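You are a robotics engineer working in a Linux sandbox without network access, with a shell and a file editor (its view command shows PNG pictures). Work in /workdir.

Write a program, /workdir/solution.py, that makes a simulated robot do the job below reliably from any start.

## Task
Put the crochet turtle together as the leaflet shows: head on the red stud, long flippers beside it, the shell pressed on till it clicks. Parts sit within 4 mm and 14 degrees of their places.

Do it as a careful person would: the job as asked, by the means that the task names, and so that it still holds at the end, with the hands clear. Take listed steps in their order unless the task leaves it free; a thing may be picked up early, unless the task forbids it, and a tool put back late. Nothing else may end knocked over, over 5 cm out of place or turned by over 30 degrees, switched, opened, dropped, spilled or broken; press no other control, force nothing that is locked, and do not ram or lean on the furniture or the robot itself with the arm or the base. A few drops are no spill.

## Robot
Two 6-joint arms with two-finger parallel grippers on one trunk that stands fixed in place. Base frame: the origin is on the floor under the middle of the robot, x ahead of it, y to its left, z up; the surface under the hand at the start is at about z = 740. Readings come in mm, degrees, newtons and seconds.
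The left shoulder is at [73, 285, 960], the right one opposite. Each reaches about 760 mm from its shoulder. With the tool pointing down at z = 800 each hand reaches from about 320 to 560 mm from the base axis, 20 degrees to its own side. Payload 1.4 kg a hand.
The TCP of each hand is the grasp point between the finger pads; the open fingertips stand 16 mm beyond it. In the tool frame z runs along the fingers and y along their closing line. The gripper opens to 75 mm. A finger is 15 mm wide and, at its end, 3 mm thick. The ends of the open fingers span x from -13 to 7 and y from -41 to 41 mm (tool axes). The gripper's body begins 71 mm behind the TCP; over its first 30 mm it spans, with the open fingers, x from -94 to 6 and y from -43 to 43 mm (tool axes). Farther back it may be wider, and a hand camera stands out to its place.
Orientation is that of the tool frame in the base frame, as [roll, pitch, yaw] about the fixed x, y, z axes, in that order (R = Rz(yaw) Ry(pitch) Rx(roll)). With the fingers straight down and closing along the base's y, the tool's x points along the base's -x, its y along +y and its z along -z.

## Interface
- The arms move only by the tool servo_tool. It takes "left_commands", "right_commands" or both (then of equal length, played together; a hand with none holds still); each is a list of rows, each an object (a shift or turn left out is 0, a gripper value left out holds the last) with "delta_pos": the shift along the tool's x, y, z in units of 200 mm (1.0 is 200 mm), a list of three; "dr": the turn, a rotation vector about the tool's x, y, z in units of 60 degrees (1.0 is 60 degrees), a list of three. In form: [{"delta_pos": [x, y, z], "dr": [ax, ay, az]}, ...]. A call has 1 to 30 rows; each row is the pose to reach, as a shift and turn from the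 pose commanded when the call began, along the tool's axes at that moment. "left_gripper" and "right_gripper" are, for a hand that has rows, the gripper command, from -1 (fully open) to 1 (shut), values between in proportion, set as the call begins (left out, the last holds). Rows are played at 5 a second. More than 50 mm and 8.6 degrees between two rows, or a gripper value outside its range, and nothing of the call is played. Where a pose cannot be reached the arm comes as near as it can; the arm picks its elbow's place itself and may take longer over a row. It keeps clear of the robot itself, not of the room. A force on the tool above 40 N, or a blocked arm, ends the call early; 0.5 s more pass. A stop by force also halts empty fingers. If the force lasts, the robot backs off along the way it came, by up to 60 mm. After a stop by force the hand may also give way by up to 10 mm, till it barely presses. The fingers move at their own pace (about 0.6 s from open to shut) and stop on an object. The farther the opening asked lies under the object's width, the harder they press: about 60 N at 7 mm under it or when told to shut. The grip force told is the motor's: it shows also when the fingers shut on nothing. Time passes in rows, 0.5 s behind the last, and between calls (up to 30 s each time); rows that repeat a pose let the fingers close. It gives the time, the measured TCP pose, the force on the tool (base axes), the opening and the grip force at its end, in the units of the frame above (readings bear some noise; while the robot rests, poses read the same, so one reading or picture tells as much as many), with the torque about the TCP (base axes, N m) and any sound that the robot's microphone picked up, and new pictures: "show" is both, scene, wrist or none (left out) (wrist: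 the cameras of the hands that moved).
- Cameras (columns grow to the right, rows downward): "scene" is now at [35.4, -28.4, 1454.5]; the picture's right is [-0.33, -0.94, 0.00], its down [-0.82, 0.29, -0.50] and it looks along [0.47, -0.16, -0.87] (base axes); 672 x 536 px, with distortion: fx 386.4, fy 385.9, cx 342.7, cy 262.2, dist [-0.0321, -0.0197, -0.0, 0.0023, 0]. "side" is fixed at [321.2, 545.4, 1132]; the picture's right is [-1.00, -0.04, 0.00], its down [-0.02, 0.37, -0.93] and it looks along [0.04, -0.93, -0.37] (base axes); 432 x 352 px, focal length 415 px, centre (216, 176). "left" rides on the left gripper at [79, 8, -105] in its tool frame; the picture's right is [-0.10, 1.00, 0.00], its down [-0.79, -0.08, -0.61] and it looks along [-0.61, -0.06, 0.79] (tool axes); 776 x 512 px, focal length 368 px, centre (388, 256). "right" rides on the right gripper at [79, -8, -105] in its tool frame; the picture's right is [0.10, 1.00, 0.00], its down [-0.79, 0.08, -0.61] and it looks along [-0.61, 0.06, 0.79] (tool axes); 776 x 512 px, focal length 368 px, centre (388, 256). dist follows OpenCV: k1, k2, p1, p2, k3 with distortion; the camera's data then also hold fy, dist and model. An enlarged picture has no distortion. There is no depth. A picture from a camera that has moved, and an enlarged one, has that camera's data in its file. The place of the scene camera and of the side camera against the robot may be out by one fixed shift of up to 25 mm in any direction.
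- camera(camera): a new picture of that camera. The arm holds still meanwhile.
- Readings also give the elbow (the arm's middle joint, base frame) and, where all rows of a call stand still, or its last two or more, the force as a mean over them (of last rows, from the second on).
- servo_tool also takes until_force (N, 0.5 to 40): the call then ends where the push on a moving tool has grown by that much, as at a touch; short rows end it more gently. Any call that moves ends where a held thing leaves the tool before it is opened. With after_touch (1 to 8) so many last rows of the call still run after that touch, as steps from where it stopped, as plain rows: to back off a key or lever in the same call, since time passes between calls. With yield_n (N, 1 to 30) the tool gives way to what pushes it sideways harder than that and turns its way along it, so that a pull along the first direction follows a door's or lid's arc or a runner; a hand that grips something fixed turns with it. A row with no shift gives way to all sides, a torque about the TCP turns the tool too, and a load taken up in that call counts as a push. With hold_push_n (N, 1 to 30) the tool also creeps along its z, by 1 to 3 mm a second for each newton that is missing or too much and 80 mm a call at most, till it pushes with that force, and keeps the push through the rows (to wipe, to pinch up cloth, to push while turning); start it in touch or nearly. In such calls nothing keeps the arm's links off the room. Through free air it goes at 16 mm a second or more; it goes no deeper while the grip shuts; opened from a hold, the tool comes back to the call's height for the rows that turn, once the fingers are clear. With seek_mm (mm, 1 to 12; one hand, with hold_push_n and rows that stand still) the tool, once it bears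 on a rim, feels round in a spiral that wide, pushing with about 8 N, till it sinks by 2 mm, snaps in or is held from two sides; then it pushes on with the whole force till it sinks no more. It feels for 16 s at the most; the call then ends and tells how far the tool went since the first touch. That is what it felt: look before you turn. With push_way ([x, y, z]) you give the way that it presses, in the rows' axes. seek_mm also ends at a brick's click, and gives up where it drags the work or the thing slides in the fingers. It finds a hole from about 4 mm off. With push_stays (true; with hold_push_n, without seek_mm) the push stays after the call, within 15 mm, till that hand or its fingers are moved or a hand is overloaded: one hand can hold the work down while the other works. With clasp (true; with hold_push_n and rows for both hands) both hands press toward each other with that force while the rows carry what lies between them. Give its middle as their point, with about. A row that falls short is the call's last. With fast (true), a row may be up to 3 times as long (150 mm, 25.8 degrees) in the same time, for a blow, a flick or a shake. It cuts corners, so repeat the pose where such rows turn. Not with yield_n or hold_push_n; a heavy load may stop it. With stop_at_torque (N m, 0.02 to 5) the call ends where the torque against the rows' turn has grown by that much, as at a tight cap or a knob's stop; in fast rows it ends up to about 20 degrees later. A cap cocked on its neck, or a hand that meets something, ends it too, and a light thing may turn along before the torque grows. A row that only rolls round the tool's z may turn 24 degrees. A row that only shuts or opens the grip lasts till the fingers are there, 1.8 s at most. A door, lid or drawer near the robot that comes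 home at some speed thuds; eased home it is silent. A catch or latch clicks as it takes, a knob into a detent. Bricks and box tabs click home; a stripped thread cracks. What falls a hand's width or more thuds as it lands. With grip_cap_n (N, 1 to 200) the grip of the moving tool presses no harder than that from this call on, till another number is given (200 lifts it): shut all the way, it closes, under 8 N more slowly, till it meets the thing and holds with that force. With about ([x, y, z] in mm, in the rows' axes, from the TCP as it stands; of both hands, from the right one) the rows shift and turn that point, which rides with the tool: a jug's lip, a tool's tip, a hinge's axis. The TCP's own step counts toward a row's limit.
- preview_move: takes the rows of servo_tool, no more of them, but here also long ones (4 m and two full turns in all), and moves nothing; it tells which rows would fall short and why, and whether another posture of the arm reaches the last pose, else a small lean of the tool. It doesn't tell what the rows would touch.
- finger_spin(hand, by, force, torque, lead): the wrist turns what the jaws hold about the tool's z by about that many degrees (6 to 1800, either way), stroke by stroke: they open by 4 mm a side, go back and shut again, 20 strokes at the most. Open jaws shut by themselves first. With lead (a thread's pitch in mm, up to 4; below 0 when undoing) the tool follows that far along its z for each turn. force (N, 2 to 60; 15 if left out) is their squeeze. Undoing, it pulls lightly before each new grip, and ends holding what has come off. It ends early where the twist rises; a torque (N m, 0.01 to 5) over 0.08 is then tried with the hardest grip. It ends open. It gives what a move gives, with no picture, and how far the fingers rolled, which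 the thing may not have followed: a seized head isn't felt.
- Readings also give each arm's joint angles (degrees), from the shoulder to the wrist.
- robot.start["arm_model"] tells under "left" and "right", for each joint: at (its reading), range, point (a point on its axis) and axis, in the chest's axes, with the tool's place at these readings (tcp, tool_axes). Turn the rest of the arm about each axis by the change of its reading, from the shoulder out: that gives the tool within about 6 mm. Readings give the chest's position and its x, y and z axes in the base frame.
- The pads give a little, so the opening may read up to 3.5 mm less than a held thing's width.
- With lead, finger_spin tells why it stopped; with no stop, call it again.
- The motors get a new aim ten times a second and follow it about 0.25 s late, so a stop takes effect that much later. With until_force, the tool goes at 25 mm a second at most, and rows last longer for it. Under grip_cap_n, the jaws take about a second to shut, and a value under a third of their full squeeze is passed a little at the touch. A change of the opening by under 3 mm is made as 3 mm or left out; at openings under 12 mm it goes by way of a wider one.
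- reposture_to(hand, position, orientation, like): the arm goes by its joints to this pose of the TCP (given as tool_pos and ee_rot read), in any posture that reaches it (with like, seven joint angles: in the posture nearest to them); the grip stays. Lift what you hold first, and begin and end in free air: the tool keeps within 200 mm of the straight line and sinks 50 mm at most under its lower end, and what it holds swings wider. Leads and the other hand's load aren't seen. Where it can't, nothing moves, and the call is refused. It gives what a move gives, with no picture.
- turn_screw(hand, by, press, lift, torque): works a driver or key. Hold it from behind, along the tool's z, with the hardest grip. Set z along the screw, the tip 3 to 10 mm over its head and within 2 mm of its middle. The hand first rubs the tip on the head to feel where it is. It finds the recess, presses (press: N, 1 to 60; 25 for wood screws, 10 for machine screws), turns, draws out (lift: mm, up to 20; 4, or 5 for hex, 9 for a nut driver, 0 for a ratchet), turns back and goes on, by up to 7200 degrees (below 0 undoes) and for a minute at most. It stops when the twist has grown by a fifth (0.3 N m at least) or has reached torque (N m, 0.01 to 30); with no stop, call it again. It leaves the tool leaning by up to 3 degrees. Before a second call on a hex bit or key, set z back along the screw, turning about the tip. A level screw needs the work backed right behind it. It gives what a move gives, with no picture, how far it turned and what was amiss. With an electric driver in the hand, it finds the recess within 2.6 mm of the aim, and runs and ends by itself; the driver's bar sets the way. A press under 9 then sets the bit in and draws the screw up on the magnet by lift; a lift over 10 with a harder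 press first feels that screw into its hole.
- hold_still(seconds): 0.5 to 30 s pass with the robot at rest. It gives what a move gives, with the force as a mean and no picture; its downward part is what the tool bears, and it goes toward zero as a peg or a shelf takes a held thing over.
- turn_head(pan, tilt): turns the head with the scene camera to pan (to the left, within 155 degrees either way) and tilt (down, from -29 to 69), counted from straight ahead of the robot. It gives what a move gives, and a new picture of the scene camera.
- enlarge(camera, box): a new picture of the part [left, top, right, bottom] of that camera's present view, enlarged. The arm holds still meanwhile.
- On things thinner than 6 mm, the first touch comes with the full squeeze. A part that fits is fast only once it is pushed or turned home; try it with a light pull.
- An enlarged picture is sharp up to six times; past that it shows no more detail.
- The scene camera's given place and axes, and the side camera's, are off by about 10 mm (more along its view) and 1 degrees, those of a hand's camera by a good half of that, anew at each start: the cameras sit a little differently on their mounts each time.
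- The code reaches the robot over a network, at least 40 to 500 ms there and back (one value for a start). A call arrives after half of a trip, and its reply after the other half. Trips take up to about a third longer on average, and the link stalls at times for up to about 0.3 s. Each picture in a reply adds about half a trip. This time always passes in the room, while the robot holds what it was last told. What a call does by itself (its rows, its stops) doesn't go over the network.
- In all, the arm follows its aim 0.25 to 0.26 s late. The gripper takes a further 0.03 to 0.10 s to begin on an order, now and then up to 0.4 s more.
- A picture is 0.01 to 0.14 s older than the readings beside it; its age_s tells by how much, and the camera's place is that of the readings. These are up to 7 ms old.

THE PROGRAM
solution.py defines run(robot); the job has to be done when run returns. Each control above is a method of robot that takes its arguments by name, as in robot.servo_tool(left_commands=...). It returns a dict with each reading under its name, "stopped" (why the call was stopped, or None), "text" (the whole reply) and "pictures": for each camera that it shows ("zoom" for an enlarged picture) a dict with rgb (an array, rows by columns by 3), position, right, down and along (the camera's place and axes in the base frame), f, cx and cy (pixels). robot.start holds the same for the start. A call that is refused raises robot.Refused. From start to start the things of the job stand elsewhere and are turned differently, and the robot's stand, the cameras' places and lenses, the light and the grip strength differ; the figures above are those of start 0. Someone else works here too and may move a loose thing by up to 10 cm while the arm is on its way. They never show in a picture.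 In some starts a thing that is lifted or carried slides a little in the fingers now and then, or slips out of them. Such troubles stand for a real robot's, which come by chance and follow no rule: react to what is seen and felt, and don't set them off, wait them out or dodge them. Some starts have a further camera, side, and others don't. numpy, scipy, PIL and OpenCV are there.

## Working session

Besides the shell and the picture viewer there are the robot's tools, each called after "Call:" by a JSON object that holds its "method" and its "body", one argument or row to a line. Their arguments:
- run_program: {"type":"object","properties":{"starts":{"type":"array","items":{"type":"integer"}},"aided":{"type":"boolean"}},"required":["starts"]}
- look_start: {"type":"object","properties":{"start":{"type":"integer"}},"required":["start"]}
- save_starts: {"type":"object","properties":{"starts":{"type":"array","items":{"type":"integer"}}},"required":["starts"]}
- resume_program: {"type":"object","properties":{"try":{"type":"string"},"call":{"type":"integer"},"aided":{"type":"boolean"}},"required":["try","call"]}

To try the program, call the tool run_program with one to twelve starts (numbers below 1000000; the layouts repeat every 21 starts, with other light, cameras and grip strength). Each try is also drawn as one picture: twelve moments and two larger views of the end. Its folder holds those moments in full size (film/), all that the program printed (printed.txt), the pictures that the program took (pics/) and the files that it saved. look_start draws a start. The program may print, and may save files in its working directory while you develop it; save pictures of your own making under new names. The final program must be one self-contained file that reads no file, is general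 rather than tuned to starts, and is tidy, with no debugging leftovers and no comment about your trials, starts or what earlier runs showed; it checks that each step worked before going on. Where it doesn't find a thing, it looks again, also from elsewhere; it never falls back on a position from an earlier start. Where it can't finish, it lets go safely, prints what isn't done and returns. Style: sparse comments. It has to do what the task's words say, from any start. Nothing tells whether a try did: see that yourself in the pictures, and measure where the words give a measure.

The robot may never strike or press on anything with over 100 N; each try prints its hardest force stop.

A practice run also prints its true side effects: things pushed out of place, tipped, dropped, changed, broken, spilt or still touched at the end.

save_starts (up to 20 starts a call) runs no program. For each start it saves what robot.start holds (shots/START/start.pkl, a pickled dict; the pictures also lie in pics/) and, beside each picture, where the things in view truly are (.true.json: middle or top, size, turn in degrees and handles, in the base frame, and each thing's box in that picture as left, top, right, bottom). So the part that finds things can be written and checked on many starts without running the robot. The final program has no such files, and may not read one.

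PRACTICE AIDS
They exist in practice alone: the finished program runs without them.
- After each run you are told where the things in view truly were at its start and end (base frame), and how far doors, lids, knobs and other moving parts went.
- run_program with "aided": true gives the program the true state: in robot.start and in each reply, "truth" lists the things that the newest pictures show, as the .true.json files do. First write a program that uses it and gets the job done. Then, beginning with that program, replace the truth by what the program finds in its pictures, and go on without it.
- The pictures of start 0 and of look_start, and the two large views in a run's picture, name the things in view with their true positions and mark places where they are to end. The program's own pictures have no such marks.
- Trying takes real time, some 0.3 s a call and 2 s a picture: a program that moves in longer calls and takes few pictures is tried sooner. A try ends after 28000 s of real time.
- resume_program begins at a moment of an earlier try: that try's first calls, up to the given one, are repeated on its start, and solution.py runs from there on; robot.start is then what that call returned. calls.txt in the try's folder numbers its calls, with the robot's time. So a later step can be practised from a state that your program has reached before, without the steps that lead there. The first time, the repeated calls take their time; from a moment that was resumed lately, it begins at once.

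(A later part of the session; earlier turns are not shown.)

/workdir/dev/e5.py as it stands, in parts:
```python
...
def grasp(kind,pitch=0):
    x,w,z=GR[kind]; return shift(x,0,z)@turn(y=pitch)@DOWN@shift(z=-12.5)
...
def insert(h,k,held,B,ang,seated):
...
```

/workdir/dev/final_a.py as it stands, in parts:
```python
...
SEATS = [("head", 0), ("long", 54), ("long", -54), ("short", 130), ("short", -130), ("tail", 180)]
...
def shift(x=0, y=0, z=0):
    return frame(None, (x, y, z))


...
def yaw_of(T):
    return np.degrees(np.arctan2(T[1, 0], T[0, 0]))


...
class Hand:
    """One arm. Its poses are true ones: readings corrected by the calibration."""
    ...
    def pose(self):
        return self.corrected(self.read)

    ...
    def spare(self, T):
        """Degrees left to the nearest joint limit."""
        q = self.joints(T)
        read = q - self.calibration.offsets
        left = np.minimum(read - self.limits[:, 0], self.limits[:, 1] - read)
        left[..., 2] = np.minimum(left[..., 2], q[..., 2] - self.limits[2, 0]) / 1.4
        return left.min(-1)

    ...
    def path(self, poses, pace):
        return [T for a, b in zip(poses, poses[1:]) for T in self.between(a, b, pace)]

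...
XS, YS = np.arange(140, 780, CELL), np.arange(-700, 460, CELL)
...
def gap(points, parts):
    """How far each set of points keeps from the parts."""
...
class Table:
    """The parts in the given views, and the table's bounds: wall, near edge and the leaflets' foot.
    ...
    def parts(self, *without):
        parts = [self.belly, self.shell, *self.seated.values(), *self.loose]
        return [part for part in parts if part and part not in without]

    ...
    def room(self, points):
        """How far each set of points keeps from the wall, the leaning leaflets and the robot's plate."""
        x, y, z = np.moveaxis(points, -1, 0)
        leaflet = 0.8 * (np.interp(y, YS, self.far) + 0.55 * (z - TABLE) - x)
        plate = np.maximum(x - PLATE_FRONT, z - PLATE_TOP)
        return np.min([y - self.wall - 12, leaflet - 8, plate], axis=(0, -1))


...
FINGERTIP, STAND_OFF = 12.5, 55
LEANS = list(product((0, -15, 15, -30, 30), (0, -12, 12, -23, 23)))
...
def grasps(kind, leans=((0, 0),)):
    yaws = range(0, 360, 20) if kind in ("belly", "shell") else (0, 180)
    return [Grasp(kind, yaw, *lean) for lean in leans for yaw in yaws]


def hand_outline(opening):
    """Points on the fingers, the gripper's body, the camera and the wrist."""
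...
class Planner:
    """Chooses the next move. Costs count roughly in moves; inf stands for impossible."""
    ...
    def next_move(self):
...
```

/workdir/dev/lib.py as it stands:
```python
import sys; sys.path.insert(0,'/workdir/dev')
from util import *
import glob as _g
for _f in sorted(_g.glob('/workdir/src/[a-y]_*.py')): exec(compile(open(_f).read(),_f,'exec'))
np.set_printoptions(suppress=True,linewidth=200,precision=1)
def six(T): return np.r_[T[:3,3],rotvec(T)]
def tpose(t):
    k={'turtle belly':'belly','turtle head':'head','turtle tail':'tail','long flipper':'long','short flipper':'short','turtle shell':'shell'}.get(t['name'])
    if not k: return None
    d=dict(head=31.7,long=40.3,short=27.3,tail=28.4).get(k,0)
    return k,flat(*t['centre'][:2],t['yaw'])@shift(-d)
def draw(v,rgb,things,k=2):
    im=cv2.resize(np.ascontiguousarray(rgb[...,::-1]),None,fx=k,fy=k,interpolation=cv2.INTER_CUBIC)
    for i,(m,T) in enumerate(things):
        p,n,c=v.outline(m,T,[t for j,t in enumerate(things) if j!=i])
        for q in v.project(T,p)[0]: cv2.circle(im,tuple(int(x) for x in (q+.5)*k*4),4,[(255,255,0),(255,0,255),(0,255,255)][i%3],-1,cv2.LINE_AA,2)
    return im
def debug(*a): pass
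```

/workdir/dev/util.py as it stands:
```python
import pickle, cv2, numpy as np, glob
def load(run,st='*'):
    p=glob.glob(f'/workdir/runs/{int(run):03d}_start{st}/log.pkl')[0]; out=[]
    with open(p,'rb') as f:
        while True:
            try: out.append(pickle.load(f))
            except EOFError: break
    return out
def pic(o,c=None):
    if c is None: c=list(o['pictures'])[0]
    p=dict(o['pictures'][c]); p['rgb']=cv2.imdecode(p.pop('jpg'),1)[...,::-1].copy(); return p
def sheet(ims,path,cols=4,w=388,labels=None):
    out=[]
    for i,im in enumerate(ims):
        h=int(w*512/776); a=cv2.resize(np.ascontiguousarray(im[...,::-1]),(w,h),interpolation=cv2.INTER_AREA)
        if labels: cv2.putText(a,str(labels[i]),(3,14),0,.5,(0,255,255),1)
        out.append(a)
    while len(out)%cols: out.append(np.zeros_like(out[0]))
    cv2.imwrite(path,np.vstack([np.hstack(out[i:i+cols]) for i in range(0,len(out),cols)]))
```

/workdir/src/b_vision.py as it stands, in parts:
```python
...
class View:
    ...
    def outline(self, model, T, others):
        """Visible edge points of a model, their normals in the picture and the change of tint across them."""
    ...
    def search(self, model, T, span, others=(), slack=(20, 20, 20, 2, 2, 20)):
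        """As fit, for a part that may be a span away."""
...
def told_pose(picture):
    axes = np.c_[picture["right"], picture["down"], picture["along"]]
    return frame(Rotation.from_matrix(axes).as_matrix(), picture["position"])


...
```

```bash
cd /workdir; export OMP_NUM_THREADS=1 OPENBLAS_NUM_THREADS=1; cat > dev/t_66.py <<'E'
exec(open('/workdir/dev/lib.py').read())
import types, json
L=load(22,66); S=dict(L[0][3]); S['pictures']={c:pic(S,c) for c in S['pictures']}
rb=types.SimpleNamespace(start=S); H=[Hand(rb,n) for n in('left','right')]
def P(n,d='runs/021_start66'):
    p=json.load(open(f'{d}/pics/{n:03d}_zoom.json')); p['rgb']=cv2.imread(f'{d}/pics/{n:03d}_zoom.png')[...,::-1].copy(); return p
anchor=np.array([-19,-37.6,14.7])
for n,filled in ((16,[]),(43,[]),(69,[]),(92,[]),(135,SEATS[:1]),(158,SEATS[:1]),(197,SEATS[:2]),(202,SEATS[:2]),(225,SEATS[:1]),(250,[]),(288,[]),(327,[]),(553,SEATS[:2]),(558,SEATS[:2]),(563,SEATS[:2])):
    ps=[P(n),P(n+1)]; t=Table([View(p,shift(*anchor)@told_pose(p)) for p in ps],filled,None)
    print(n,[(p.kind,p.pose[:2,3].round().tolist(),round(yaw_of(p.pose))) for p in t.parts()], 'near',t.near,'wall',t.wall,'far',np.interp([-300,-200,-150,-100,0,100],YS,t.far))
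    pl=Planner(t,H,defaultdict(Counter))
    try: m=pl.next_move(); print('   ->',m.hand.name,m.part.kind,m.grasp.angles,m.part.pose[:2,3],m.goal[:2,3],round(yaw_of(m.goal)),m.seat)
    except Trouble as e:
        print('  ',e)
        part=[p for p in t.loose if p.kind=='long'][0]
        for h in H:
            for g in grasps('long',LEANS):
                tools=part.pose@g.pose
                sp=min(h.spare(tools),h.spare(tools@shift(z=-STAND_OFF)))
                pts=h.outline(tools,hand_outline(g.opening)); ab=h.outline(tools@shift(z=-STAND_OFF),hand_outline(g.opening))
                c=(gap(pts,t.parts(part)),t.room(pts),t.room(ab))
                if sp>-6 and min(c)>-15: print('     ',h.name,g.angles,round(sp,1),np.array(c))
E
python dev/t_66.py
```

```text
16 [('belly', [423.0, -81.0], -28), ('shell', [482.0, -352.0], 0), ('short', [391.0, 97.0], -85), ('long', [310.0, 199.0], -142), ('short', [261.0, -51.0], 26), ('tail', [525.0, 101.0], -153), ('head', [290.0, -303.0], 148), ('long', [308.0, -149.0], -132)] near 194.0 wall -484.0 far [588. 582. 578. 574. 574. 594.]
   -> right long (180, 0, 0) [ 307.5 -148.9] [ 534. -169.] -90 None
43 [('belly', [423.0, -81.0], -28), ('shell', [482.0, -351.0], 0), ('short', [391.0, 97.0], -85), ('long', [310.0, 199.0], -142), ('head', [290.0, -303.0], 148), ('long', [556.0, -115.0], -89), ('tail', [525.0, 101.0], -153), ('short', [261.0, -51.0], 26)] near 194.0 wall -484.0 far [588. 582. 574. 574. 574. 594.]
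   -> right belly (0, 0, 0) [423.3 -80.9] [ 384. -140.] -40 None
69 [('belly', [372.0, -132.0], -29), ('shell', [482.0, -351.0], 0), ('short', [391.0, 97.0], -84), ('long', [310.0, 199.0], -142), ('head', [290.0, -303.0], 148), ('long', [556.0, -116.0], -89), ('short', [261.0, -51.0], 26), ('tail', [524.0, 101.0], -153)] near 194.0 wall -484.0 far [588. 582. 574. 574. 574. 594.]
   -> right head (180, 0, 0) [ 290.3 -303.1] [ 309. -269.] -90 None
92 [('belly', [372.0, -132.0], -29), ('shell', [482.0, -352.0], 0), ('short', [391.0, 97.0], -84), ('long', [310.0, 199.0], -142), ('long', [556.0, -116.0], -89), ('tail', [525.0, 101.0], -153), ('head', [307.0, -269.0], -88), ('short', [261.0, -51.0], 26)] near 194.0 wall -484.0 far [588. 582. 574. 574. 574. 594.]
   -> right head (0, 0, 0) [ 306.9 -268.5] [ 371.7 -132.1] -29 ('head', 0)
135 [('belly', [372.0, -132.0], -29), ('shell', [481.0, -352.0], 0), ('head', [407.0, -151.0], -29), ('short', [391.0, 97.0], -85), ('long', [310.0, 199.0], -142), ('long', [556.0, -115.0], -89), ('tail', [525.0, 101.0], -153), ('short', [261.0, -51.0], 26)] near 194.0 wall -484.0 far [588. 582. 574. 574. 574. 594.]
   -> left long (180, 0, 0) [309.8 198.7] [309.  56.] 120 None
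158 [('belly', [372.0, -132.0], -29), ('shell', [482.0, -352.0], 0), ('head', [407.0, -151.0], -29), ('short', [391.0, 97.0], -85), ('long', [556.0, -116.0], -89), ('tail', [525.0, 101.0], -153), ('short', [261.0, -52.0], 26), ('long', [304.0, 55.0], 126)] near 194.0 wall -484.0 far [588. 582. 574. 574. 574. 594.]
   -> right long (0, 0, 0) [303.7  55.4] [ 371.7 -132. ] -29 ('long', 54)
197 [('belly', [372.0, -132.0], -29), ('shell', [482.0, -352.0], 0), ('head', [407.0, -151.0], -29), ('long', [408.0, -115.0], 25), ('short', [391.0, 97.0], -85), ('long', [556.0, -115.0], -89), ('short', [261.0, -51.0], 25), ('tail', [525.0, 101.0], -153)] near 194.0 wall -484.0 far [588. 582. 574. 574. 574. 594.]
   no way to move the long flipper was found
      right (0, 0, 0) 10.3 [ 43.7 -13.4  10.8]
      right (180, 0, -12) 24.9 [30.3 -9.2 23.7]
      right (0, 0, 12) 17.3 [33.3 -9.2 23.7]
      right (180, 0, -23) 38.2 [22.3 -4.6 34.8]
      right (0, 0, 23) 16.9 [25.9 -4.6 34.8]
      right (180, -15, 0) 9.4 [ 41.2 -13.4   9.8]
      right (180, -15, -12) 31.7 [31.  -9.4 22.1]
      right (0, -15, 12) 9.1 [31.9 -9.3 22.6]
      right (180, -15, -23) 42.5 [23.7 -5.1 32.9]
      right (0, -15, 23) 8.0 [22.9 -4.9 33.3]
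      right (0, 15, 0) 15.7 [ 27.9 -13.4   9.8]
      right (180, 15, -12) 12.0 [21.4 -9.3 22.6]
      right (0, 15, 12) 22.8 [21.2 -9.4 22.1]
      right (180, 15, -23) 28.3 [14.8 -4.9 33.3]
      right (0, 15, 23) 22.8 [19.  -5.1 32.9]
      right (180, -30, 0) 15.4 [ 25.3 -13.4  10. ]
      right (180, -30, -12) 35.0 [22.8 -9.6 22.2]
      right (0, -30, 12) -1.1 [36.  -9.5 19.2]
      right (180, -30, -23) 35.5 [18.6 -5.4 32.3]
      right (0, -30, 23) -3.5 [27.1 -5.3 29.1]
      right (0, 30, 0) 16.1 [ 16.7 -13.4  10. ]
      right (0, 30, 12) 27.5 [16.  -9.6 22.2]
      right (180, 30, -23) 9.7 [17.8 -5.3 29.1]
      right (0, 30, 23) 27.5 [16.  -5.4 32.3]
202 [('belly', [378.0, -140.0], -29), ('shell', [489.0, -361.0], 0), ('head', [413.0, -159.0], -29), ('long', [414.0, -123.0], 25), ('tail', [531.0, 94.0], -153), ('short', [397.0, 90.0], -84), ('short', [266.0, -59.0], 26), ('long', [565.0, -123.0], -90)] near 198.0 wall -496.0 far [596. 590. 582. 582. 582. 600.]
   -> right long (0, 0, 0) [ 414.  -123.1] [ 313. -256.] -90 None
225 [('belly', [378.0, -140.0], -29), ('shell', [489.0, -361.0], 0), ('head', [413.0, -159.0], -29), ('tail', [531.0, 94.0], -153), ('short', [397.0, 89.0], -84), ('long', [310.0, -254.0], -89), ('short', [266.0, -59.0], 26), ('long', [565.0, -123.0], -90)] near 198.0 wall -496.0 far [596. 590. 582. 582. 582. 600.]
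   -> right head (0, 0, 0) [ 412.7 -159.3] [338.  19.] 150 None
250 [('belly', [376.0, -140.0], -29), ('shell', [489.0, -361.0], 0), ('head', [342.0, 20.0], 151), ('tail', [531.0, 94.0], -153), ('short', [397.0, 89.0], -85), ('long', [310.0, -253.0], -89), ('short', [266.0, -59.0], 26), ('long', [565.0, -123.0], -90)] near 198.0 wall -496.0 far [596. 590. 582. 582. 582. 600.]
   -> right belly (0, 0, 0) [ 376.3 -140.2] [ 376. -160.] -48 None
288 [('belly', [370.0, -132.0], -29), ('shell', [482.0, -351.0], 0), ('short', [391.0, 97.0], -85), ('long', [556.0, -115.0], -89), ('long', [304.0, -244.0], -89), ('tail', [524.0, 101.0], -152), ('head', [404.0, -152.0], -29), ('short', [261.0, -51.0], 26)] near 194.0 wall -484.0 far [588. 582. 574. 574. 574. 594.]
   -> right head (0, 0, 0) [ 403.7 -151.6] [334.  31.] 120 None
327 [('belly', [370.0, -132.0], -29), ('shell', [482.0, -351.0], 0), ('short', [391.0, 97.0], -85), ('head', [404.0, -152.0], -30), ('long', [556.0, -115.0], -89), ('tail', [524.0, 101.0], -152), ('short', [261.0, -51.0], 26), ('long', [407.0, -114.0], 25)] near 194.0 wall -484.0 far [588. 582. 574. 574. 574. 594.]
   -> right head (0, 0, 0) [ 404.1 -151.6] [ 309. -244.] -90 None
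553 [('belly', [385.0, -128.0], -32), ('shell', [482.0, -351.0], 0), ('head', [419.0, -149.0], -32), ('long', [422.0, -113.0], 22), ('short', [391.0, 97.0], -84), ('long', [556.0, -115.0], -89), ('tail', [525.0, 101.0], -152), ('short', [261.0, -51.0], 25)] near 194.0 wall -484.0 far [588. 582. 574. 574. 574. 594.]
   no way to move the long flipper was found
      right (0, 0, 0) 10.3 [ 33.6 -13.4  10.8]
      right (180, 0, -12) 24.9 [19.7 -9.2 23.7]
      right (0, 0, 12) 17.3 [23.5 -9.2 23.7]
      right (180, 0, -23) 38.2 [11.9 -4.6 34.8]
      right (0, 0, 23) 16.8 [16.5 -4.6 34.8]
      right (180, -15, 0) 9.4 [ 30.7 -13.4   9.8]
      right (180, -15, -12) 31.7 [20.6 -9.4 22.2]
      right (0, -15, 12) 9.1 [28.6 -9.3 22.6]
      right (180, -15, -23) 42.5 [13.3 -5.1 32.9]
      right (0, -15, 23) 8.0 [19.6 -4.9 33.3]
      right (0, 15, 0) 15.7 [ 27.9 -13.4   9.8]
      right (180, 15, -12) 12.0 [14.7 -9.3 22.6]
      right (0, 15, 12) 22.7 [19.4 -9.4 22.2]
      right (180, 15, -23) 28.3 [10.7 -4.9 33.3]
      right (0, 15, 23) 22.7 [11.5 -5.1 32.9]
      right (180, -30, 0) 15.5 [ 25.3 -13.4  10. ]
      right (180, -30, -12) 35.1 [22.8 -9.6 22.2]
      right (0, -30, 12) -1.1 [25.3 -9.5 19.2]
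      right (180, -30, -23) 35.5 [18.6 -5.4 32.4]
      right (0, -30, 23) -3.6 [17.2 -5.3 29.1]
      right (0, 30, 0) 16.1 [ 16.7 -13.4  10. ]
      right (0, 30, 12) 27.5 [15.9 -9.6 22.2]
      right (180, 30, -23) 9.7 [ 2.7 -5.3 29.1]
      right (0, 30, 23) 27.5 [14.5 -5.4 32.4]
558 [('belly', [391.0, -136.0], -32), ('shell', [489.0, -361.0], 0), ('head', [425.0, -157.0], -32), ('long', [428.0, -121.0], 22), ('tail', [531.0, 94.0], -152), ('short', [397.0, 89.0], -86), ('short', [267.0, -59.0], 25), ('long', [565.0, -123.0], -90)] near 198.0 wall -496.0 far [598. 582. 582. 582. 582. 600.]
   no way to move the long flipper was found
      right (0, 0, 0) 6.7 [ 36.1 -13.4  10.8]
      right (180, 0, -12) 23.0 [22.  -9.2 23.7]
      right (0, 0, 12) 17.7 [26.  -9.2 23.7]
      right (180, 0, -23) 36.8 [14.1 -4.6 34.8]
      right (0, 0, 23) 17.3 [19.1 -4.6 34.8]
      right (180, -15, 0) 5.7 [ 32.3 -13.4   9.9]
      right (180, -15, -12) 29.9 [22.1 -9.4 22.3]
      right (0, -15, 12) 9.6 [28.2 -9.4 22.3]
      right (180, -15, -23) 42.0 [14.8 -5.1 33. ]
      right (0, -15, 23) 8.5 [19.3 -5.  33.1]
      right (0, 15, 0) 12.6 [ 27.9 -13.4   9.9]
      right (180, 15, -12) 9.5 [17.2 -9.4 22.3]
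      right (0, 15, 12) 23.1 [21.5 -9.4 22.3]
      right (180, 15, -23) 26.8 [13.2 -5.  33.1]
      right (0, 15, 23) 23.1 [13.6 -5.1 33. ]
      right (180, -30, 0) 12.4 [ 25.3 -13.4  10.2]
      right (180, -30, -12) 33.2 [22.8 -9.6 22.3]
      right (0, -30, 12) -0.5 [27.2 -9.6 18.8]
      right (180, -30, -23) 35.1 [18.6 -5.5 32.5]
      right (0, -30, 23) -2.8 [19.1 -5.5 28.8]
      right (0, 30, 0) 12.9 [ 18.8 -13.4  10.2]
      right (0, 30, 12) 27.8 [18.1 -9.6 22.3]
      right (180, 30, -23) 7.5 [ 4.4 -5.5 28.8]
      right (0, 30, 23) 27.8 [15.8 -5.5 32.5]
563 [('belly', [375.0, -121.0], -32), ('shell', [470.0, -343.0], 0), ('head', [409.0, -142.0], -32), ('long', [412.0, -106.0], 22), ('tail', [513.0, 107.0], -152), ('long', [544.0, -108.0], -89), ('short', [381.0, 103.0], -85), ('short', [252.0, -45.0], 25)] near 184.0 wall -474.0 far [576. 570. 562. 562. 562. 582.]
   no way to move the long flipper was found
      right (0, 0, 0) 15.1 [ 31.8 -13.6  10.6]
      right (180, 0, 0) 1.2 [ 28.7 -13.6  10.6]
      right (180, 0, -12) 27.8 [17.8 -9.3 23.5]
      right (0, 0, 12) 16.5 [21.8 -9.3 23.5]
      right (180, 0, -23) 40.3 [10.  -4.8 34.7]
      right (0, 0, 23) 16.1 [14.8 -4.8 34.7]
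      right (0, -15, 0) 2.5 [ 36.1 -13.4  10.2]
      right (180, -15, 0) 14.3 [ 28.7 -13.6   9.6]
      right (180, -15, -12) 34.4 [18.6 -9.6 21.9]
      right (0, -15, 12) 8.2 [26.9 -9.4 22.6]
      right (180, -15, -23) 43.3 [11.4 -5.2 32.7]
      right (0, -15, 23) 7.0 [20.2 -5.  33.3]
      right (0, 15, 0) 20.1 [ 27.9 -13.6   9.6]
      right (180, 15, -12) 15.5 [14.7 -9.4 22.6]
      right (0, 15, 12) 22.2 [17.9 -9.6 21.9]
      right (180, 15, -23) 30.6 [10.3 -5.  33.3]
      right (0, 15, 23) 22.2 [ 9.6 -5.2 32.7]
      right (180, -30, 0) 19.9 [ 25.3 -13.6   9.7]
      right (180, -30, -12) 36.1 [22.8 -9.8 21.9]
      right (0, -30, 12) -2.2 [23.3 -9.6 19.3]
      right (180, -30, -23) 36.2 [18.6 -5.6 32.6]
      right (0, -30, 23) -4.9 [15.3 -5.4 29.2]
      right (0, 30, 0) 20.7 [ 15.6 -13.6   9.7]
      right (0, 30, 12) 27.0 [14.8 -9.8 21.9]
      right (180, 30, -23) 12.7 [-0.1 -5.4 29.2]
      right (0, 30, 23) 27.0 [12.7 -5.6 32.6]
```

```bash
cd /workdir; ls shots | tr '\n' ' '; python - <<'E'
import json,glob
for s in (24,3):
    for f in glob.glob(f'shots/{s}/pics/*scene*.true.json'):
        d=json.load(open(f)); 
        for t in (d if isinstance(d,list) else d['things']):
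            if 'turtle ' not in t['name'] and 'flipper' not in t['name'] or 'leaf' in t['name']: print(s,t)
E
cat dev/t_plan.py; for n in $(seq 9 68); do f=$(ls runs/021_start66/pics/$(printf %03d $n)_zoom.json 2>/dev/null); [ -n "$f" ] && echo $n $(python -c "
import json;d=json.load(open('$f'));print(d['position'],d['f'])"); done
```

```text
0 1 10 11 12 13 14 15 16 17 18 19 2 3 4 5 6 7 8 9 3 {'name': 'leaflet', 'centre': [678.0, -163.0, 873.0], 'size': [420.0, 193.0, 265.0], 'yaw': -85.0, 'tilt': 0, 'foot_top_z': [740.0, 1005.0], 'box': [185, 3, 414, 202]}
__name__='x'
exec(open('/workdir/dev/plot.py').read())
import time,types
TB=pickle.load(open('dev/tables.pkl','rb'))
S=load(10,33)[0][3]; S=dict(S); S['pictures']={c:pic(S,c) for c in S['pictures']}
rb=types.SimpleNamespace(start=S); H=[Hand(rb,n) for n in('left','right')]
ims=[]; im=None
for st in ([int(a) for a in sys.argv[1:]] or TB):
    d=TB[st]; t=Table.__new__(Table); t.near,t.wall,t.far=d['near'],d['wall'],d['far']
    P=[Part(k,T) for k,T in d['TH']]; t.belly=[p for p in P if p.kind=='belly'][0]; t.shell=[p for p in P if p.kind=='shell'][0]
    t.loose=[p for p in P if p.kind not in('belly','shell')]; t.seated={}; line=''; t0=time.time()
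    for n in range(25):
        t.wood=gap(GRID[...,None,:],t.parts())>0
        try: m=Planner(t,H,defaultdict(Counter)).next_move()
        except Trouble as e: line+=' !!'+str(e); break
        lean='' if not m.grasp.cost else str(m.grasp.angles[2:])
        line+=' %s:%s%s%s'%(m.hand.name[0],m.part.kind[:3].upper() if m.seat else m.part.kind[:3],'r' if m.grasp.angles[1]==180 and m.part in t.loose else '',lean)
        if m.seat=='shell': break
        if m.part in t.seated.values(): t.seated={s:l for s,l in t.seated.items() if l is not m.part}; t.loose.append(m.part)
        if m.seat: t.loose.remove(m.part); t.seated[m.seat]=limb_at(t.belly.pose,m.seat)
        else:
            m.part.pose=m.goal
            if m.part is t.belly: t.seated={s:limb_at(m.goal,s) for s in t.seated}; im=plot(t.near,t.wall,t.far,t.parts()+[limb_at(m.goal,s) for s in SEATS],st); line+=str(np.r_[m.goal[:2,3],yaw_of(m.goal)].round())
    ims.append(im)
    print(st,n+1,'%.0fs'%(time.time()-t0),line,flush=True)

11 [324.2, -130.6, 978.4] 507.7
13 [39.2, -15.1, 1454.7] 803.2
14 [39.2, -15.1, 1454.7] 794.4
16 [39.2, -15.1, 1454.7] 803.2
17 [39.2, -15.1, 1454.7] 794.4
20 [225.6, -248.1, 920.8] 583.1
22 [248.8, -195.6, 897.4] 696.2
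30 [242.9, -188.6, 888.4] 594.7
34 [561.6, -243.2, 888.8] 592.2
43 [39.2, -15.1, 1454.7] 803.2
44 [39.2, -15.1, 1454.7] 794.4
47 [354.0, -39.8, 933.8] 441.9
49 [350.8, -41.2, 906.0] 533.5
58 [349.7, -47.9, 888.6] 398.1
61 [301.3, -94.2, 893.1] 395.4
```

```bash
cd /workdir; python - <<'E'
import re,glob,numpy as np
rows=[]
for f in sorted(glob.glob('runs/01[5-9]_*/printed.txt')+glob.glob('runs/02[02]_*/printed.txt')):
    L=open(f).read().splitlines(); out=[]
    for i,l in enumerate(L):
        if 'MOVE' in l:
            for m in L[i+1:i+4]:
                g=re.search(r'sight (\w+) (\w+) ([\d.]+) \[([^\]]*)\]',m)
                if g:
                    v=np.array(g[4].split(),float); out.append('%s%d'%(g[1][0],np.hypot(*v[:2])) + ('' if float(g[3])>.35 else '?')); break
    a=re.search(r'anchor \[([^\]]*)\]',' '.join(L))
    print(f[5:16], a and a[1], ' '.join(out))
E
```

```text
015_start20 -11.5   7.7  -0.  l12 r2 r2 r0 r2 l12 l36? r7 r3 r2 l14 l10 r8 r4 r4 r6 r2 r2 r1
015_start43  8.7  1.4 -5.9 r0 r5 r0 r7 l13 l15 l8 r12 l15 r15 r8
015_start44  4.5 18.9 -7.  r45? l0 l1 r2 r5 l3 l4 r7 l0 r6 r6
015_start46 -7.8 21.2 -7.1 l45? r2 r0 r2 r10 r3 l8 l7 l5 r7 r1
015_start47   9.5   5.9 -25.2 r3 r0 r6 l3 r4 l5 r6 l5 l8 r3 r3
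015_start48 11.2  1.5 -5.5 r7 l2 r3 r3 r3 r6 l9 l4 r8 r4 r3 r1 r1 l9 r2
016_start41 20.7 -2.1  8.2 l25 r13? r7 r2 r1 l21 l14 l15 r6 r8 r3 l12 r8 r6
016_start42  19.8 -14.8 -30.5 r6 r2 r3 l13 r2 r5 l39? r8 l7 l12 r5 r4 l10 r4
016_start45   4.7 -20.3   2.5 r3 r8 r2 l2 r2 r3 r1 r5 r4 l16 l4 r1 r3
016_start49  14.7 -36.9  -2.8 r1 r4 l11 r40? r3 l20 l16 l14 l12 r13 r10 l16 r17 r9
016_start50 12.1  2.5  1.3 r5 r6 r7 r6 r1 r3 r1 r4 l13 l3 r4 r2
016_start51  7.3  1.4 12.5 r4 r3 r11 l25 r10 r5 l28 l14 l11 l9 r16 r19 l20 r7
017_start22 -8.1 13.   8.4 r2 r1 r5 r3 r3 r2 l16 l14 r10 r5
017_start28  11.2  20.3 -11.2 r2 r1 l4 r0 l20 l11 l15 l7 r13 r9 l13 r7 r8
017_start31 14.7  3.1  0.5 r5 r1 r11 l17 r4 r6 l12 l13 r5 l15 l10 l8 r11
017_start53  11.4 -25.5   4.3 r0 r4 r5 r0 r1 l14 r6 l13 l6 l7 r11 r5
017_start55 -12.7  11.5   0.8 r6 l1 r6 l6 r5 r4 r2 l1 r1 r2
017_start56  9.1 13.6  9.4 r7 r4 r3 r5 r11 r2 r0 l7 r4 r1
018_start22 -7.7 13.2  8.4 r2 r44? r3 r6 l15 r3 r3 r3 l17 r11 l19 r12 r6 r6 r5 r9 r2
018_start28  11.1  20.9 -11.3 r0 r1 r2 r4 r1 l14 r8 r4 r2 l15 r5 r2 r1 r2
018_start31 14.9  2.9  0.7 r1 r1 r9 r3 r2 l10
018_start33 25.4 10.9 -4.7 l4 r3 r2 l26 l12 l12 l11 l7 l6 r26 l9 r23 r13 r30 r10
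018_start34  10.  -18.3 -15.2 r8 l35? l1 r2 r3 l0 l13
018_start36  13.6 -14.   -2.3 l17 r6 r5 r2 r42? r2 r2 l18 l8 l4 l1 r8 l4 l3 r7 r5 r4
019_start22 -7.6 12.7  8.4 r2 r1 r6 r2 r21 r22 r2 r44? r1 r5 l16 l15 l8 r13 r7 r16 r6
019_start28  11.   20.6 -11.3 r1 r1 r1 r3 r2 l14 r46? l7 r9 r5 r2 l15 r6 r3 r25? r10 r11 r2 r13 r10 r8
019_start31 14.5  3.2  1.  r1 r2 r9 r2 r2 l10 l11 l11 r3 r2 r7 l13 l9 r3 r5 r4 r6 r3
019_start33 25.5 11.1 -4.7 l4 r3 r2 l26 l22 r11 l22 l8 r27 l20
019_start34  10.6 -18.1 -15.4 r9 l0 r2 r12 r6 r3 l2 l3 l3 l2 r4 r2 r10 r2 r1 l7 l3
019_start36  13.4 -14.4  -2.1 l18 r6 r5 r2 r1 r0 r2 r1 l16 l1 l4 r7 r5 l7 l5 r6 r5 r4 r4
020_start22 -7.9 13.2  8.3 r2 r0 r5 r1 l14 l25 r2 r2 r4 l15 l14 l7 r14 r7 r17 r3
020_start25 -11.4 -14.5   3.5 r8? r2 r1 r3 r9 r6 l10 l5 r6 r2 r2 r3 r0 r10 r2
020_start26 -10.5 -25.8   0.8 l9 r1 l14 l3 r4 l4 l10 l31? l10 l3 l4 l4? l63? r42? l61? l55? l17?
020_start27   7.8  10.1 -21.  l1 r11 l2 l4 r13 l4 l8 l54? l7 r15 l11 r10 l8 l5 l4 l6 r11 l4
020_start28  10.9  20.3 -11.  r0 r1 r1 r3 r1 l14 r7 r4 r2 l14 r4 r3 r2 r1
020_start31 14.9  3.2  0.7 r1 r40? r1 r9 r4 r2 l10 r7 r3 r2 r15 r1 l14 r1 r5 r12 r0
020_start33 26.7  9.8 -4.4 l3 r4 r3 l25 r14 l17 l11 l3 l5 r23 l10 r21 r12 r20 r4
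020_start34  10.5 -18.1 -15.2 r9 l0 r1 r12 r7 r0 l2 l1 l2 l2 r2 r3 l28? r17 r8 r2 l7 l5
022_start54 -10.8  20.1   4.2 l2 r4 r3 l29 l15 l8 l7 r23 l12 r19 r12
022_start59 -12.8  -3.7  -6.2 l23 r7 r4 r7 l10 l6 l3 l4 r6 l7 r6 r6 r5
022_start60  16.9   7.  -13.4 r34? r3 r1 r1 l4 r2 r3 r2 l24 l19 l20 r19 r16 r12
022_start66 -19.  -37.6  14.7 r2 r2 r2 r6 r2 l7 r3 r3 l8 l3 r3 r1
```

```bash
cd /workdir; export OMP_NUM_THREADS=1 OPENBLAS_NUM_THREADS=1; cat runs/021_start54/printed.txt; python - <<'E'
import sys; sys.path.insert(0,'dev')
from util import *
import json
fs=sorted(glob.glob('runs/021_start54/pics/*.json'))
ims=[];lab=[]
for f in fs:
    n=int(f.split('/')[-1][:3]); d=json.load(open(f))
    if 95<=n<=260 and 'zoom' in f:
        sc=d['position'][2]>1400
        print(n,'S' if sc else 'H',np.round(d['position']).tolist(),round(d['f']),end=' | ')
        if not sc: ims.append(cv2.imread(f[:-5]+'.png')[...,::-1]); lab.append(n)
sheet(ims[:35],'v/s.png',5,310,lab)
print(len(ims))
E
```

```text
Trouble: the belly isn't where it was seen
Trouble: the belly isn't where it was seen
Trouble: the belly isn't where it was seen
Trouble: the belly isn't where it was seen
The turtle is finished.
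95 H [366.0, 314.0, 917.0] 614 | 98 H [384.0, 303.0, 892.0] 690 | 106 H [386.0, 305.0, 884.0] 596 | 110 H [392.0, -15.0, 886.0] 496 | 115 H [386.0, 304.0, 888.0] 589 | 122 S [39.0, -15.0, 1455.0] 804 | 123 S [39.0, -15.0, 1455.0] 797 | 125 H [367.0, 313.0, 919.0] 615 | 127 H [390.0, 303.0, 892.0] 694 | 133 H [390.0, 304.0, 884.0] 594 | 137 H [394.0, -12.0, 888.0] 498 | 143 H [358.0, 11.0, 900.0] 538 | 148 H [392.0, 302.0, 888.0] 592 | 156 S [29.0, -43.0, 1455.0] 802 | 157 S [29.0, -43.0, 1455.0] 510 | 159 H [369.0, 313.0, 919.0] 581 | 161 H [392.0, 303.0, 895.0] 701 | 168 H [392.0, 304.0, 884.0] 596 | 171 H [393.0, -10.0, 890.0] 460 | 174 H [367.0, 9.0, 890.0] 548 | 178 H [393.0, 301.0, 886.0] 595 | 185 S [29.0, -43.0, 1455.0] 802 | 186 S [29.0, -43.0, 1455.0] 510 | 188 H [369.0, 151.0, 915.0] 559 | 190 H [379.0, 141.0, 891.0] 772 | 198 H [375.0, 143.0, 879.0] 663 | 203 H [376.0, 256.0, 888.0] 663 | 209 S [29.0, -43.0, 1455.0] 802 | 210 S [29.0, -43.0, 1455.0] 510 | 213 H [345.0, 102.0, 914.0] 583 | 215 H [351.0, 94.0, 890.0] 705 | 221 H [345.0, 96.0, 880.0] 598 | 225 H [391.0, -11.0, 902.0] 459 | 228 H [388.0, -9.0, 886.0] 546 | 230 H [388.0, -9.0, 884.0] 546 | 232 H [389.0, -9.0, 881.0] 543 | 234 H [389.0, -9.0, 879.0] 532 | 236 H [388.0, -9.0, 876.0] 520 | 238 H [389.0, -8.0, 874.0] 509 | 243 H [388.0, -7.0, 904.0] 425 | 247 S [39.0, -15.0, 1455.0] 804 | 248 S [39.0, -15.0, 1455.0] 797 | 250 H [337.0, -200.0, 918.0] 627 | 252 H [322.0, -195.0, 890.0] 630 | 34
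```

View /workdir/v/s.png

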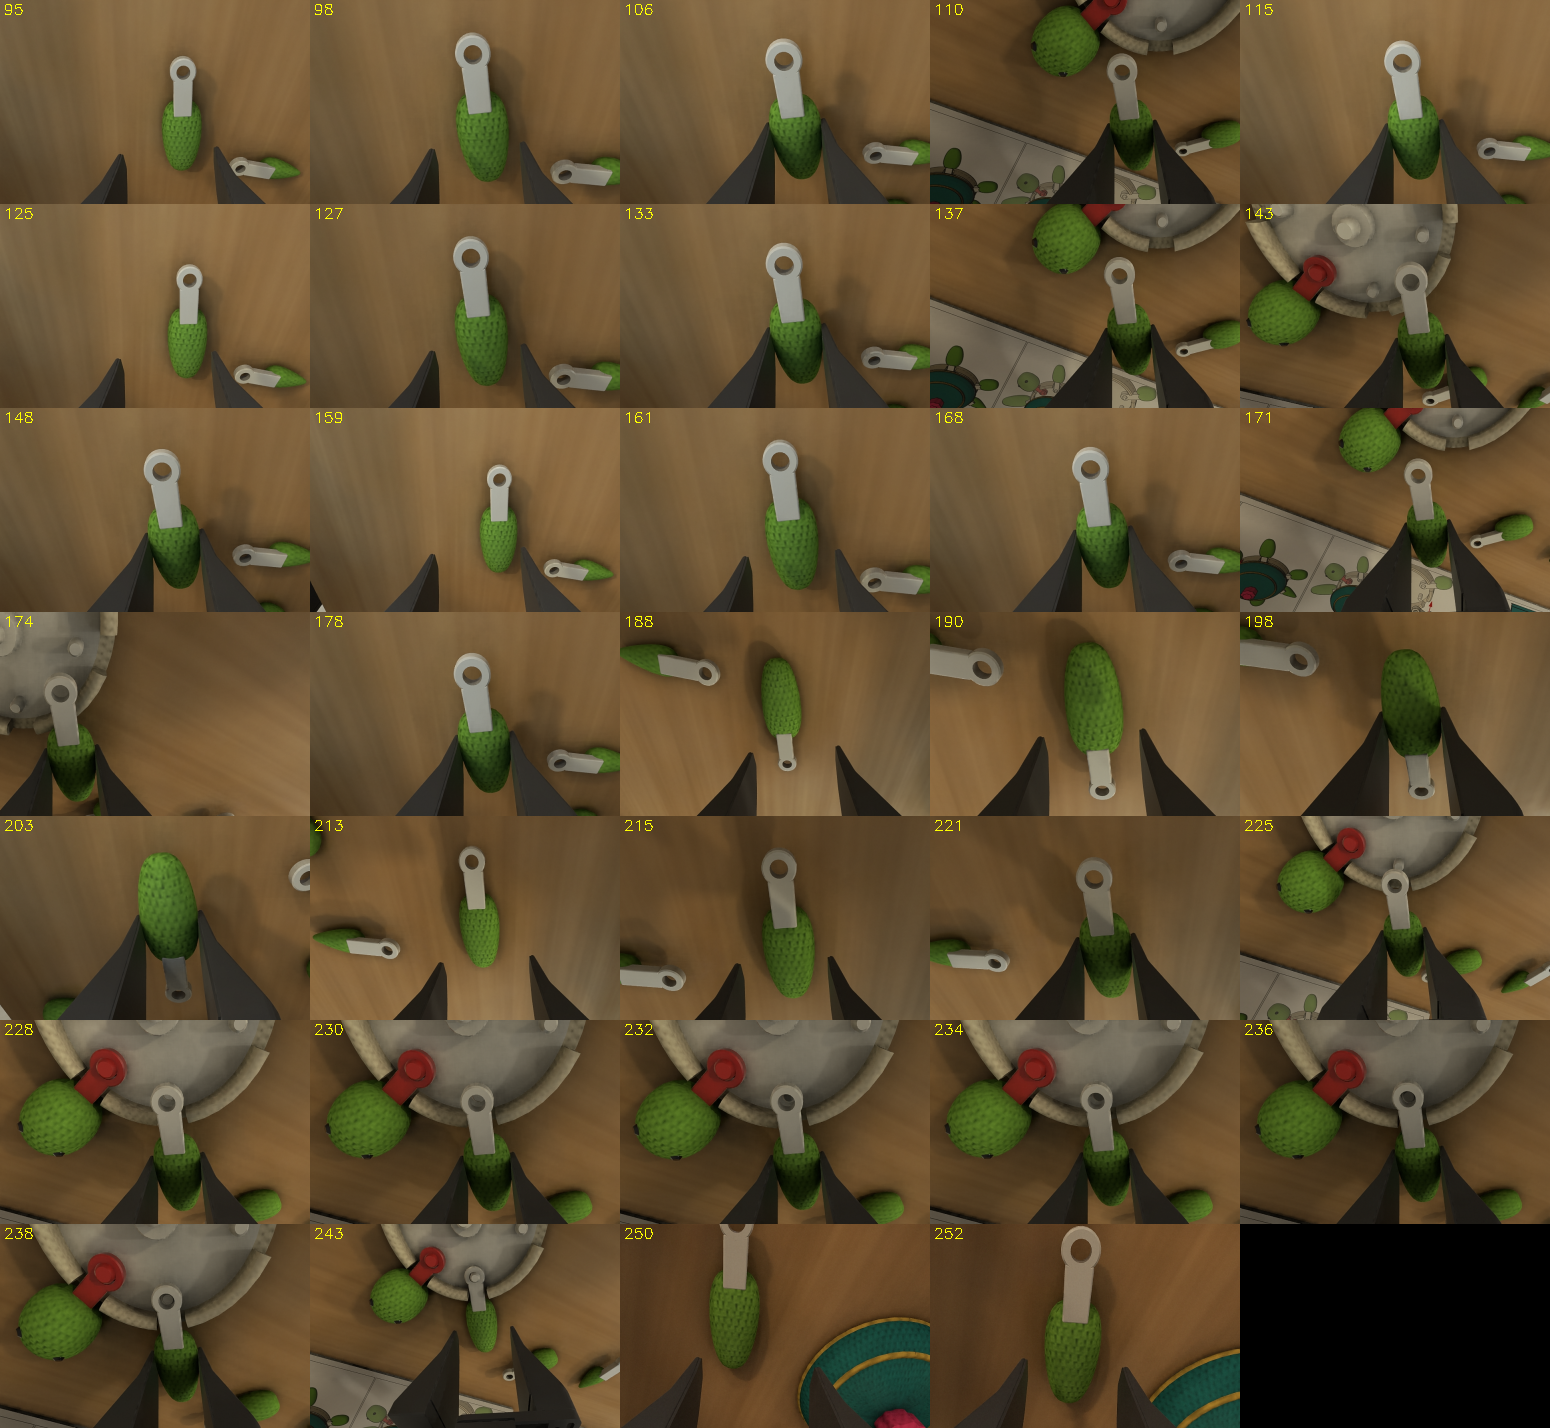

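```bash
cd /workdir; python - <<'E'
import re,glob,numpy as np
for f in sorted(glob.glob('runs/01[5-9]_*/printed.txt')+glob.glob('runs/02[02]_*/printed.txt')):
    L=open(f).read().splitlines(); out=[]
    idx=[i for i,l in enumerate(L) if 'MOVE' in l]+[len(L)]
    for i,j in zip(idx,idx[1:]):
        s=[re.search(r'sight (\w+) (\w+) ([\d.]+) \[([^\]]*)\]',m) for m in L[i:j]]; s=[x for x in s if x]
        b=[re.search(r'see ([\d.]+) .*belly \[([^\]]*)\]',m) for m in L[i:j]]; b=[x for x in b if x]
        if s and b:
            v=np.array(s[0][4].split(),float); w=np.array(b[0][2].split(),float)
            out.append('%s%d>%d(%.2f)'%(s[0][1][0],np.hypot(*v[:2]),np.hypot(*w[:2]),float(b[0][1])))
    print(f[5:16], ' '.join(out))
E
grep -A14 -m3 'MOVE left' runs/022_start54/printed.txt | cut -c1-200 | tail -32; grep calibrate runs/022_start54/printed.txt
```

```text
015_start20 r0>5(0.84) l12>2(0.87) r7>2(0.80) r3>2(0.86) l14>0(0.81) r8>1(0.72) r6>1(0.73) r2>0(0.79)
015_start43 r5>5(0.84) r0>2(0.85) l13>6(0.82) l15>4(0.84) r12>0(0.92) r15>3(0.85)
015_start44 r2>7(0.85) r5>3(0.82) l3>4(0.82) l4>7(0.79) r7>4(0.90) r6>1(0.90)
015_start46 r0>8(0.77) r2>11(0.78) r10>7(0.77) r3>1(0.84) l7>7(0.89) r7>3(0.75)
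015_start47 r6>3(0.84) l3>8(0.73) r4>2(0.82) r6>2(0.85) l5>5(0.80) r3>1(0.82)
015_start48 r3>11(0.81) r3>5(0.79) l9>2(0.72) l4>3(0.83) r8>1(0.89) r4>1(0.82) r1>2(0.80) l9>2(0.73)
016_start41 r2>4(0.83) l21>4(0.70) r6>1(0.85) r8>5(0.82) r3>4(0.75) r8>3(0.74)
016_start42 l13>5(0.90) r2>8(0.85) l7>4(0.81) l12>2(0.86) r5>5(0.78) l10>3(0.72)
016_start45 r2>7(0.86) r2>4(0.89) r5>5(0.89) r4>2(0.88) l16>14(0.75) r1>2(0.79)
016_start49 l11>2(0.82) r3>8(0.78) l16>1(0.82) l12>1(0.82) r13>1(0.77) l16>1(0.66)
016_start50 r6>3(0.85) r1>2(0.87) r1>1(0.86) r4>1(0.90) l3>8(0.86) r4>3(0.85)
016_start51 l25>11(0.81) r10>13(0.72) l28>7(0.75) l14>6(0.85) r16>8(0.78) l20>2(0.81)
017_start22 r5>3(0.81) r3>4(0.77) r3>3(0.78) r2>2(0.79) l16>6(0.83) r10>2(0.79)
017_start28 l4>11(0.84) r0>3(0.84) l11>3(0.79) l7>6(0.78) r13>2(0.87) l13>5(0.73)
017_start31 l17>8(0.85) r4>2(0.84) l12>11(0.77) l13>2(0.81) r5>4(0.77) l8>4(0.75)
017_start53 r5>6(0.84) r0>2(0.83) r1>2(0.80) r6>1(0.86) l6>7(0.76) r11>3(0.70)
017_start55 r6>14(0.74) l6>4(0.79) r5>2(0.77) r2>1(0.73) l1>4(0.79) r1>1(0.71)
017_start56 r5>12(0.83) r11>3(0.88) r2>2(0.83) r0>2(0.91) l7>9(0.82) r4>2(0.89)
018_start22 r6>7(0.84) l15>8(0.71) r3>3(0.89) r3>2(0.83) r11>5(0.77) r12>4(0.71) r9>3(0.69)
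018_start28 r4>2(0.80) r1>2(0.83) r8>5(0.79) r4>2(0.88) l15>11(0.77) r2>0(0.83)
018_start31 r3>7(0.84)
018_start33 r3>1(0.79) r2>4(0.86) l12>7(0.80) l7>5(0.80) r26>4(0.81) r23>5(0.82)
018_start34 r2>8(0.82) r3>1(0.76)
018_start36 r2>1(0.73) r2>3(0.75) l8>0(0.73) l4>1(0.85) r8>1(0.76) r7>2(0.77)
019_start22 r6>5(0.82) r2>2(0.81) r1>3(0.80) r5>2(0.81) l16>4(0.81) r13>2(0.78)
019_start28 r3>3(0.78) r2>3(0.80) r9>4(0.82) r5>2(0.84) l15>9(0.80)
019_start31 r2>7(0.84) l11>6(0.68) r3>4(0.82) r2>10(0.84) r7>5(0.80) r3>4(0.77) r6>3(0.77)
019_start33 r3>1(0.76) r2>4(0.81)
019_start34 r6>1(0.78) r3>1(0.75) l2>4(0.88) l3>7(0.86) r4>5(0.84) r2>3(0.83)
019_start36 r1>2(0.71) r1>1(0.73) l16>4(0.65) l1>2(0.79) r5>2(0.79) r6>2(0.78)
020_start22 r5>4(0.81) r2>3(0.80) r2>2(0.82) r4>3(0.80) l15>2(0.83) r14>3(0.79)
020_start25 r1>5(0.76) r3>12(0.79) r9>6(0.77) r6>4(0.85) l5>3(0.85) r3>4(0.75)
020_start26 l3>3(0.86) r4>4(0.84) l10>4(0.80) l3>4(0.84)
020_start27 l2>1(0.80) l4>3(0.80) l7>2(0.80) r10>10(0.63) l8>0(0.75) l6>0(0.71)
020_start28 r3>3(0.82) r1>1(0.88) r7>5(0.76) r4>2(0.85) l14>12(0.76) r3>0(0.86)
020_start31 r4>7(0.84) l10>7(0.69) r7>4(0.79) r3>2(0.78) r1>3(0.83) r1>4(0.78)
020_start33 r4>1(0.82) r3>2(0.80) l17>2(0.80) l3>1(0.81) r23>2(0.77) r21>5(0.83)
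020_start34 r7>1(0.79) r0>1(0.76) l2>3(0.89) l1>7(0.87) r2>0(0.83) r8>3(0.80)
022_start54 r4>0(0.86) r3>2(0.83) l29>9(0.74) l8>4(0.83) r23>2(0.93) r19>2(0.87)
022_start59 r4>5(0.88) r7>7(0.79) l6>5(0.85) l3>2(0.91) r6>3(0.88) r6>2(0.86)
022_start60 r1>6(0.85) l4>9(0.64) r2>1(0.77) r2>3(0.77) r19>1(0.85) r16>2(0.76)
022_start66 r6>10(0.84) r2>9(0.79) r3>3(0.82) r3>1(0.86) l8>13(0.76) r3>1(0.79)
--
[112] MOVE left long (0, 0, 0) [390.5 -41.1] -75 ('long', -54)
[112]  travel left 1 0 43
[114]  sight left long 0.9 [14.3 25.7 -1.4  0.2 -0.2 -5. ] z -1.4 tilt 0.3
[116]  sight left long 0.91 [-2.1  0.5  0.2 -1.3  0.2  0.3] z -1.0 tilt 1.0
[120]  at grasp [ 0.1  0.9 -0.9 -0.3  0.1  0.4] [0.1, -1.1, 1.1]
[121]  gripped 31.1 [ 0.4 -0.4  0.2 -0.3  0.1  0.4]
[123]    load 0.95 [-0.5 -0.3 -0.3 -0.8 -0.1  0.3] 31.1
[123]  travel left 5 0.0 1
[126]    load 0.77 [ 0.  -0.1 -0.1 -0.1 -0.1  0. ] 31.1
[126]   see 0.74 eye [-6.9  3.4 35.4  0.2  0.2  3.1] belly [ 2.9 -8.8  2.4 -0.4 -0.4 -2.8]
[132]    load 0.85 [-0.1 -0.   0.2 -0.6  0.1  0.1] 31.1
[132]   see 0.85 eye [ 0.8  1.  20.  -1.3  0.7 -0.4] belly [-0.4  0.3 -0.2  0.2 -0.4  0.2]
[134]    load 0.84 [-0.   0.   0.2 -0.3  0.1  0. ] 31.1
[134]   see 0.88 eye [ 0.3 -0.4 17.  -1.6  0.8 -0.4] belly [-0.  -0.1 -0.2 -0.1  0.   0. ]
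[134]    step [-0.4  0.3 17. ] [ 0.5 -0.3  0.6] [0.5, -0.9, 0.1]
--
[154] MOVE left short (180, 0, 0) [359. 106.] 60 None
[154]  travel left 1 0 11
[156]  sight left short 0.78 [-15.9  -0.1  -1.8   0.3   0.2  -4.1] z -1.8 tilt 0.4
[158]  sight left short 0.76 [-1.2 -0.8  0.3  0.1  0.1  0. ] z -1.4 tilt 0.5
[160]  at grasp [ 1.  -0.5  0.9 -0.   0.1  0.1] [5.5, -1.4, -0.2]
[161]  gripped 29.0 [ 0.8 -0.3  2.6 -0.   0.1  0.4]
[163]    load 0.73 [ 0.3 -0.1 -0.3  0.4 -0.3  0.3] 29.0
[163]  travel left 1 0 30
[166]    load 0.66 [ 0.4 -0.   0.4 -0.4 -0.7  0.1] 29.0
[169]  set down [-0.4  0.1  0.7 -0.5 -0.1  0. ] [0.7, -0.1, 0.6]
[171]  travel left 1 0 29
[174] survey [('belly', [401.0, -46.0], -75), ('shell', [489.0, -290.0], 0), ('short', [306.0, 60.0], 174), ('short', [361.0, 101.0], 64), ('tail', [439.0, 193.0], -7)] [('head', 0), ('long', 54), ('l
[174] seat costs [[0.0, inf, inf], [inf, 0.0, 0.0]]
[174] MOVE left short (0, 0, 0) [400.6 -46.1] -75 ('short', 130)
[174]  travel left 1 0 36
[3] calibrate left 0.6268465073030094 [  86.8   13.3 -111.7]
[4] calibrate right 0.7546337275242804 [ 67.   -6.1 -94.6]
```

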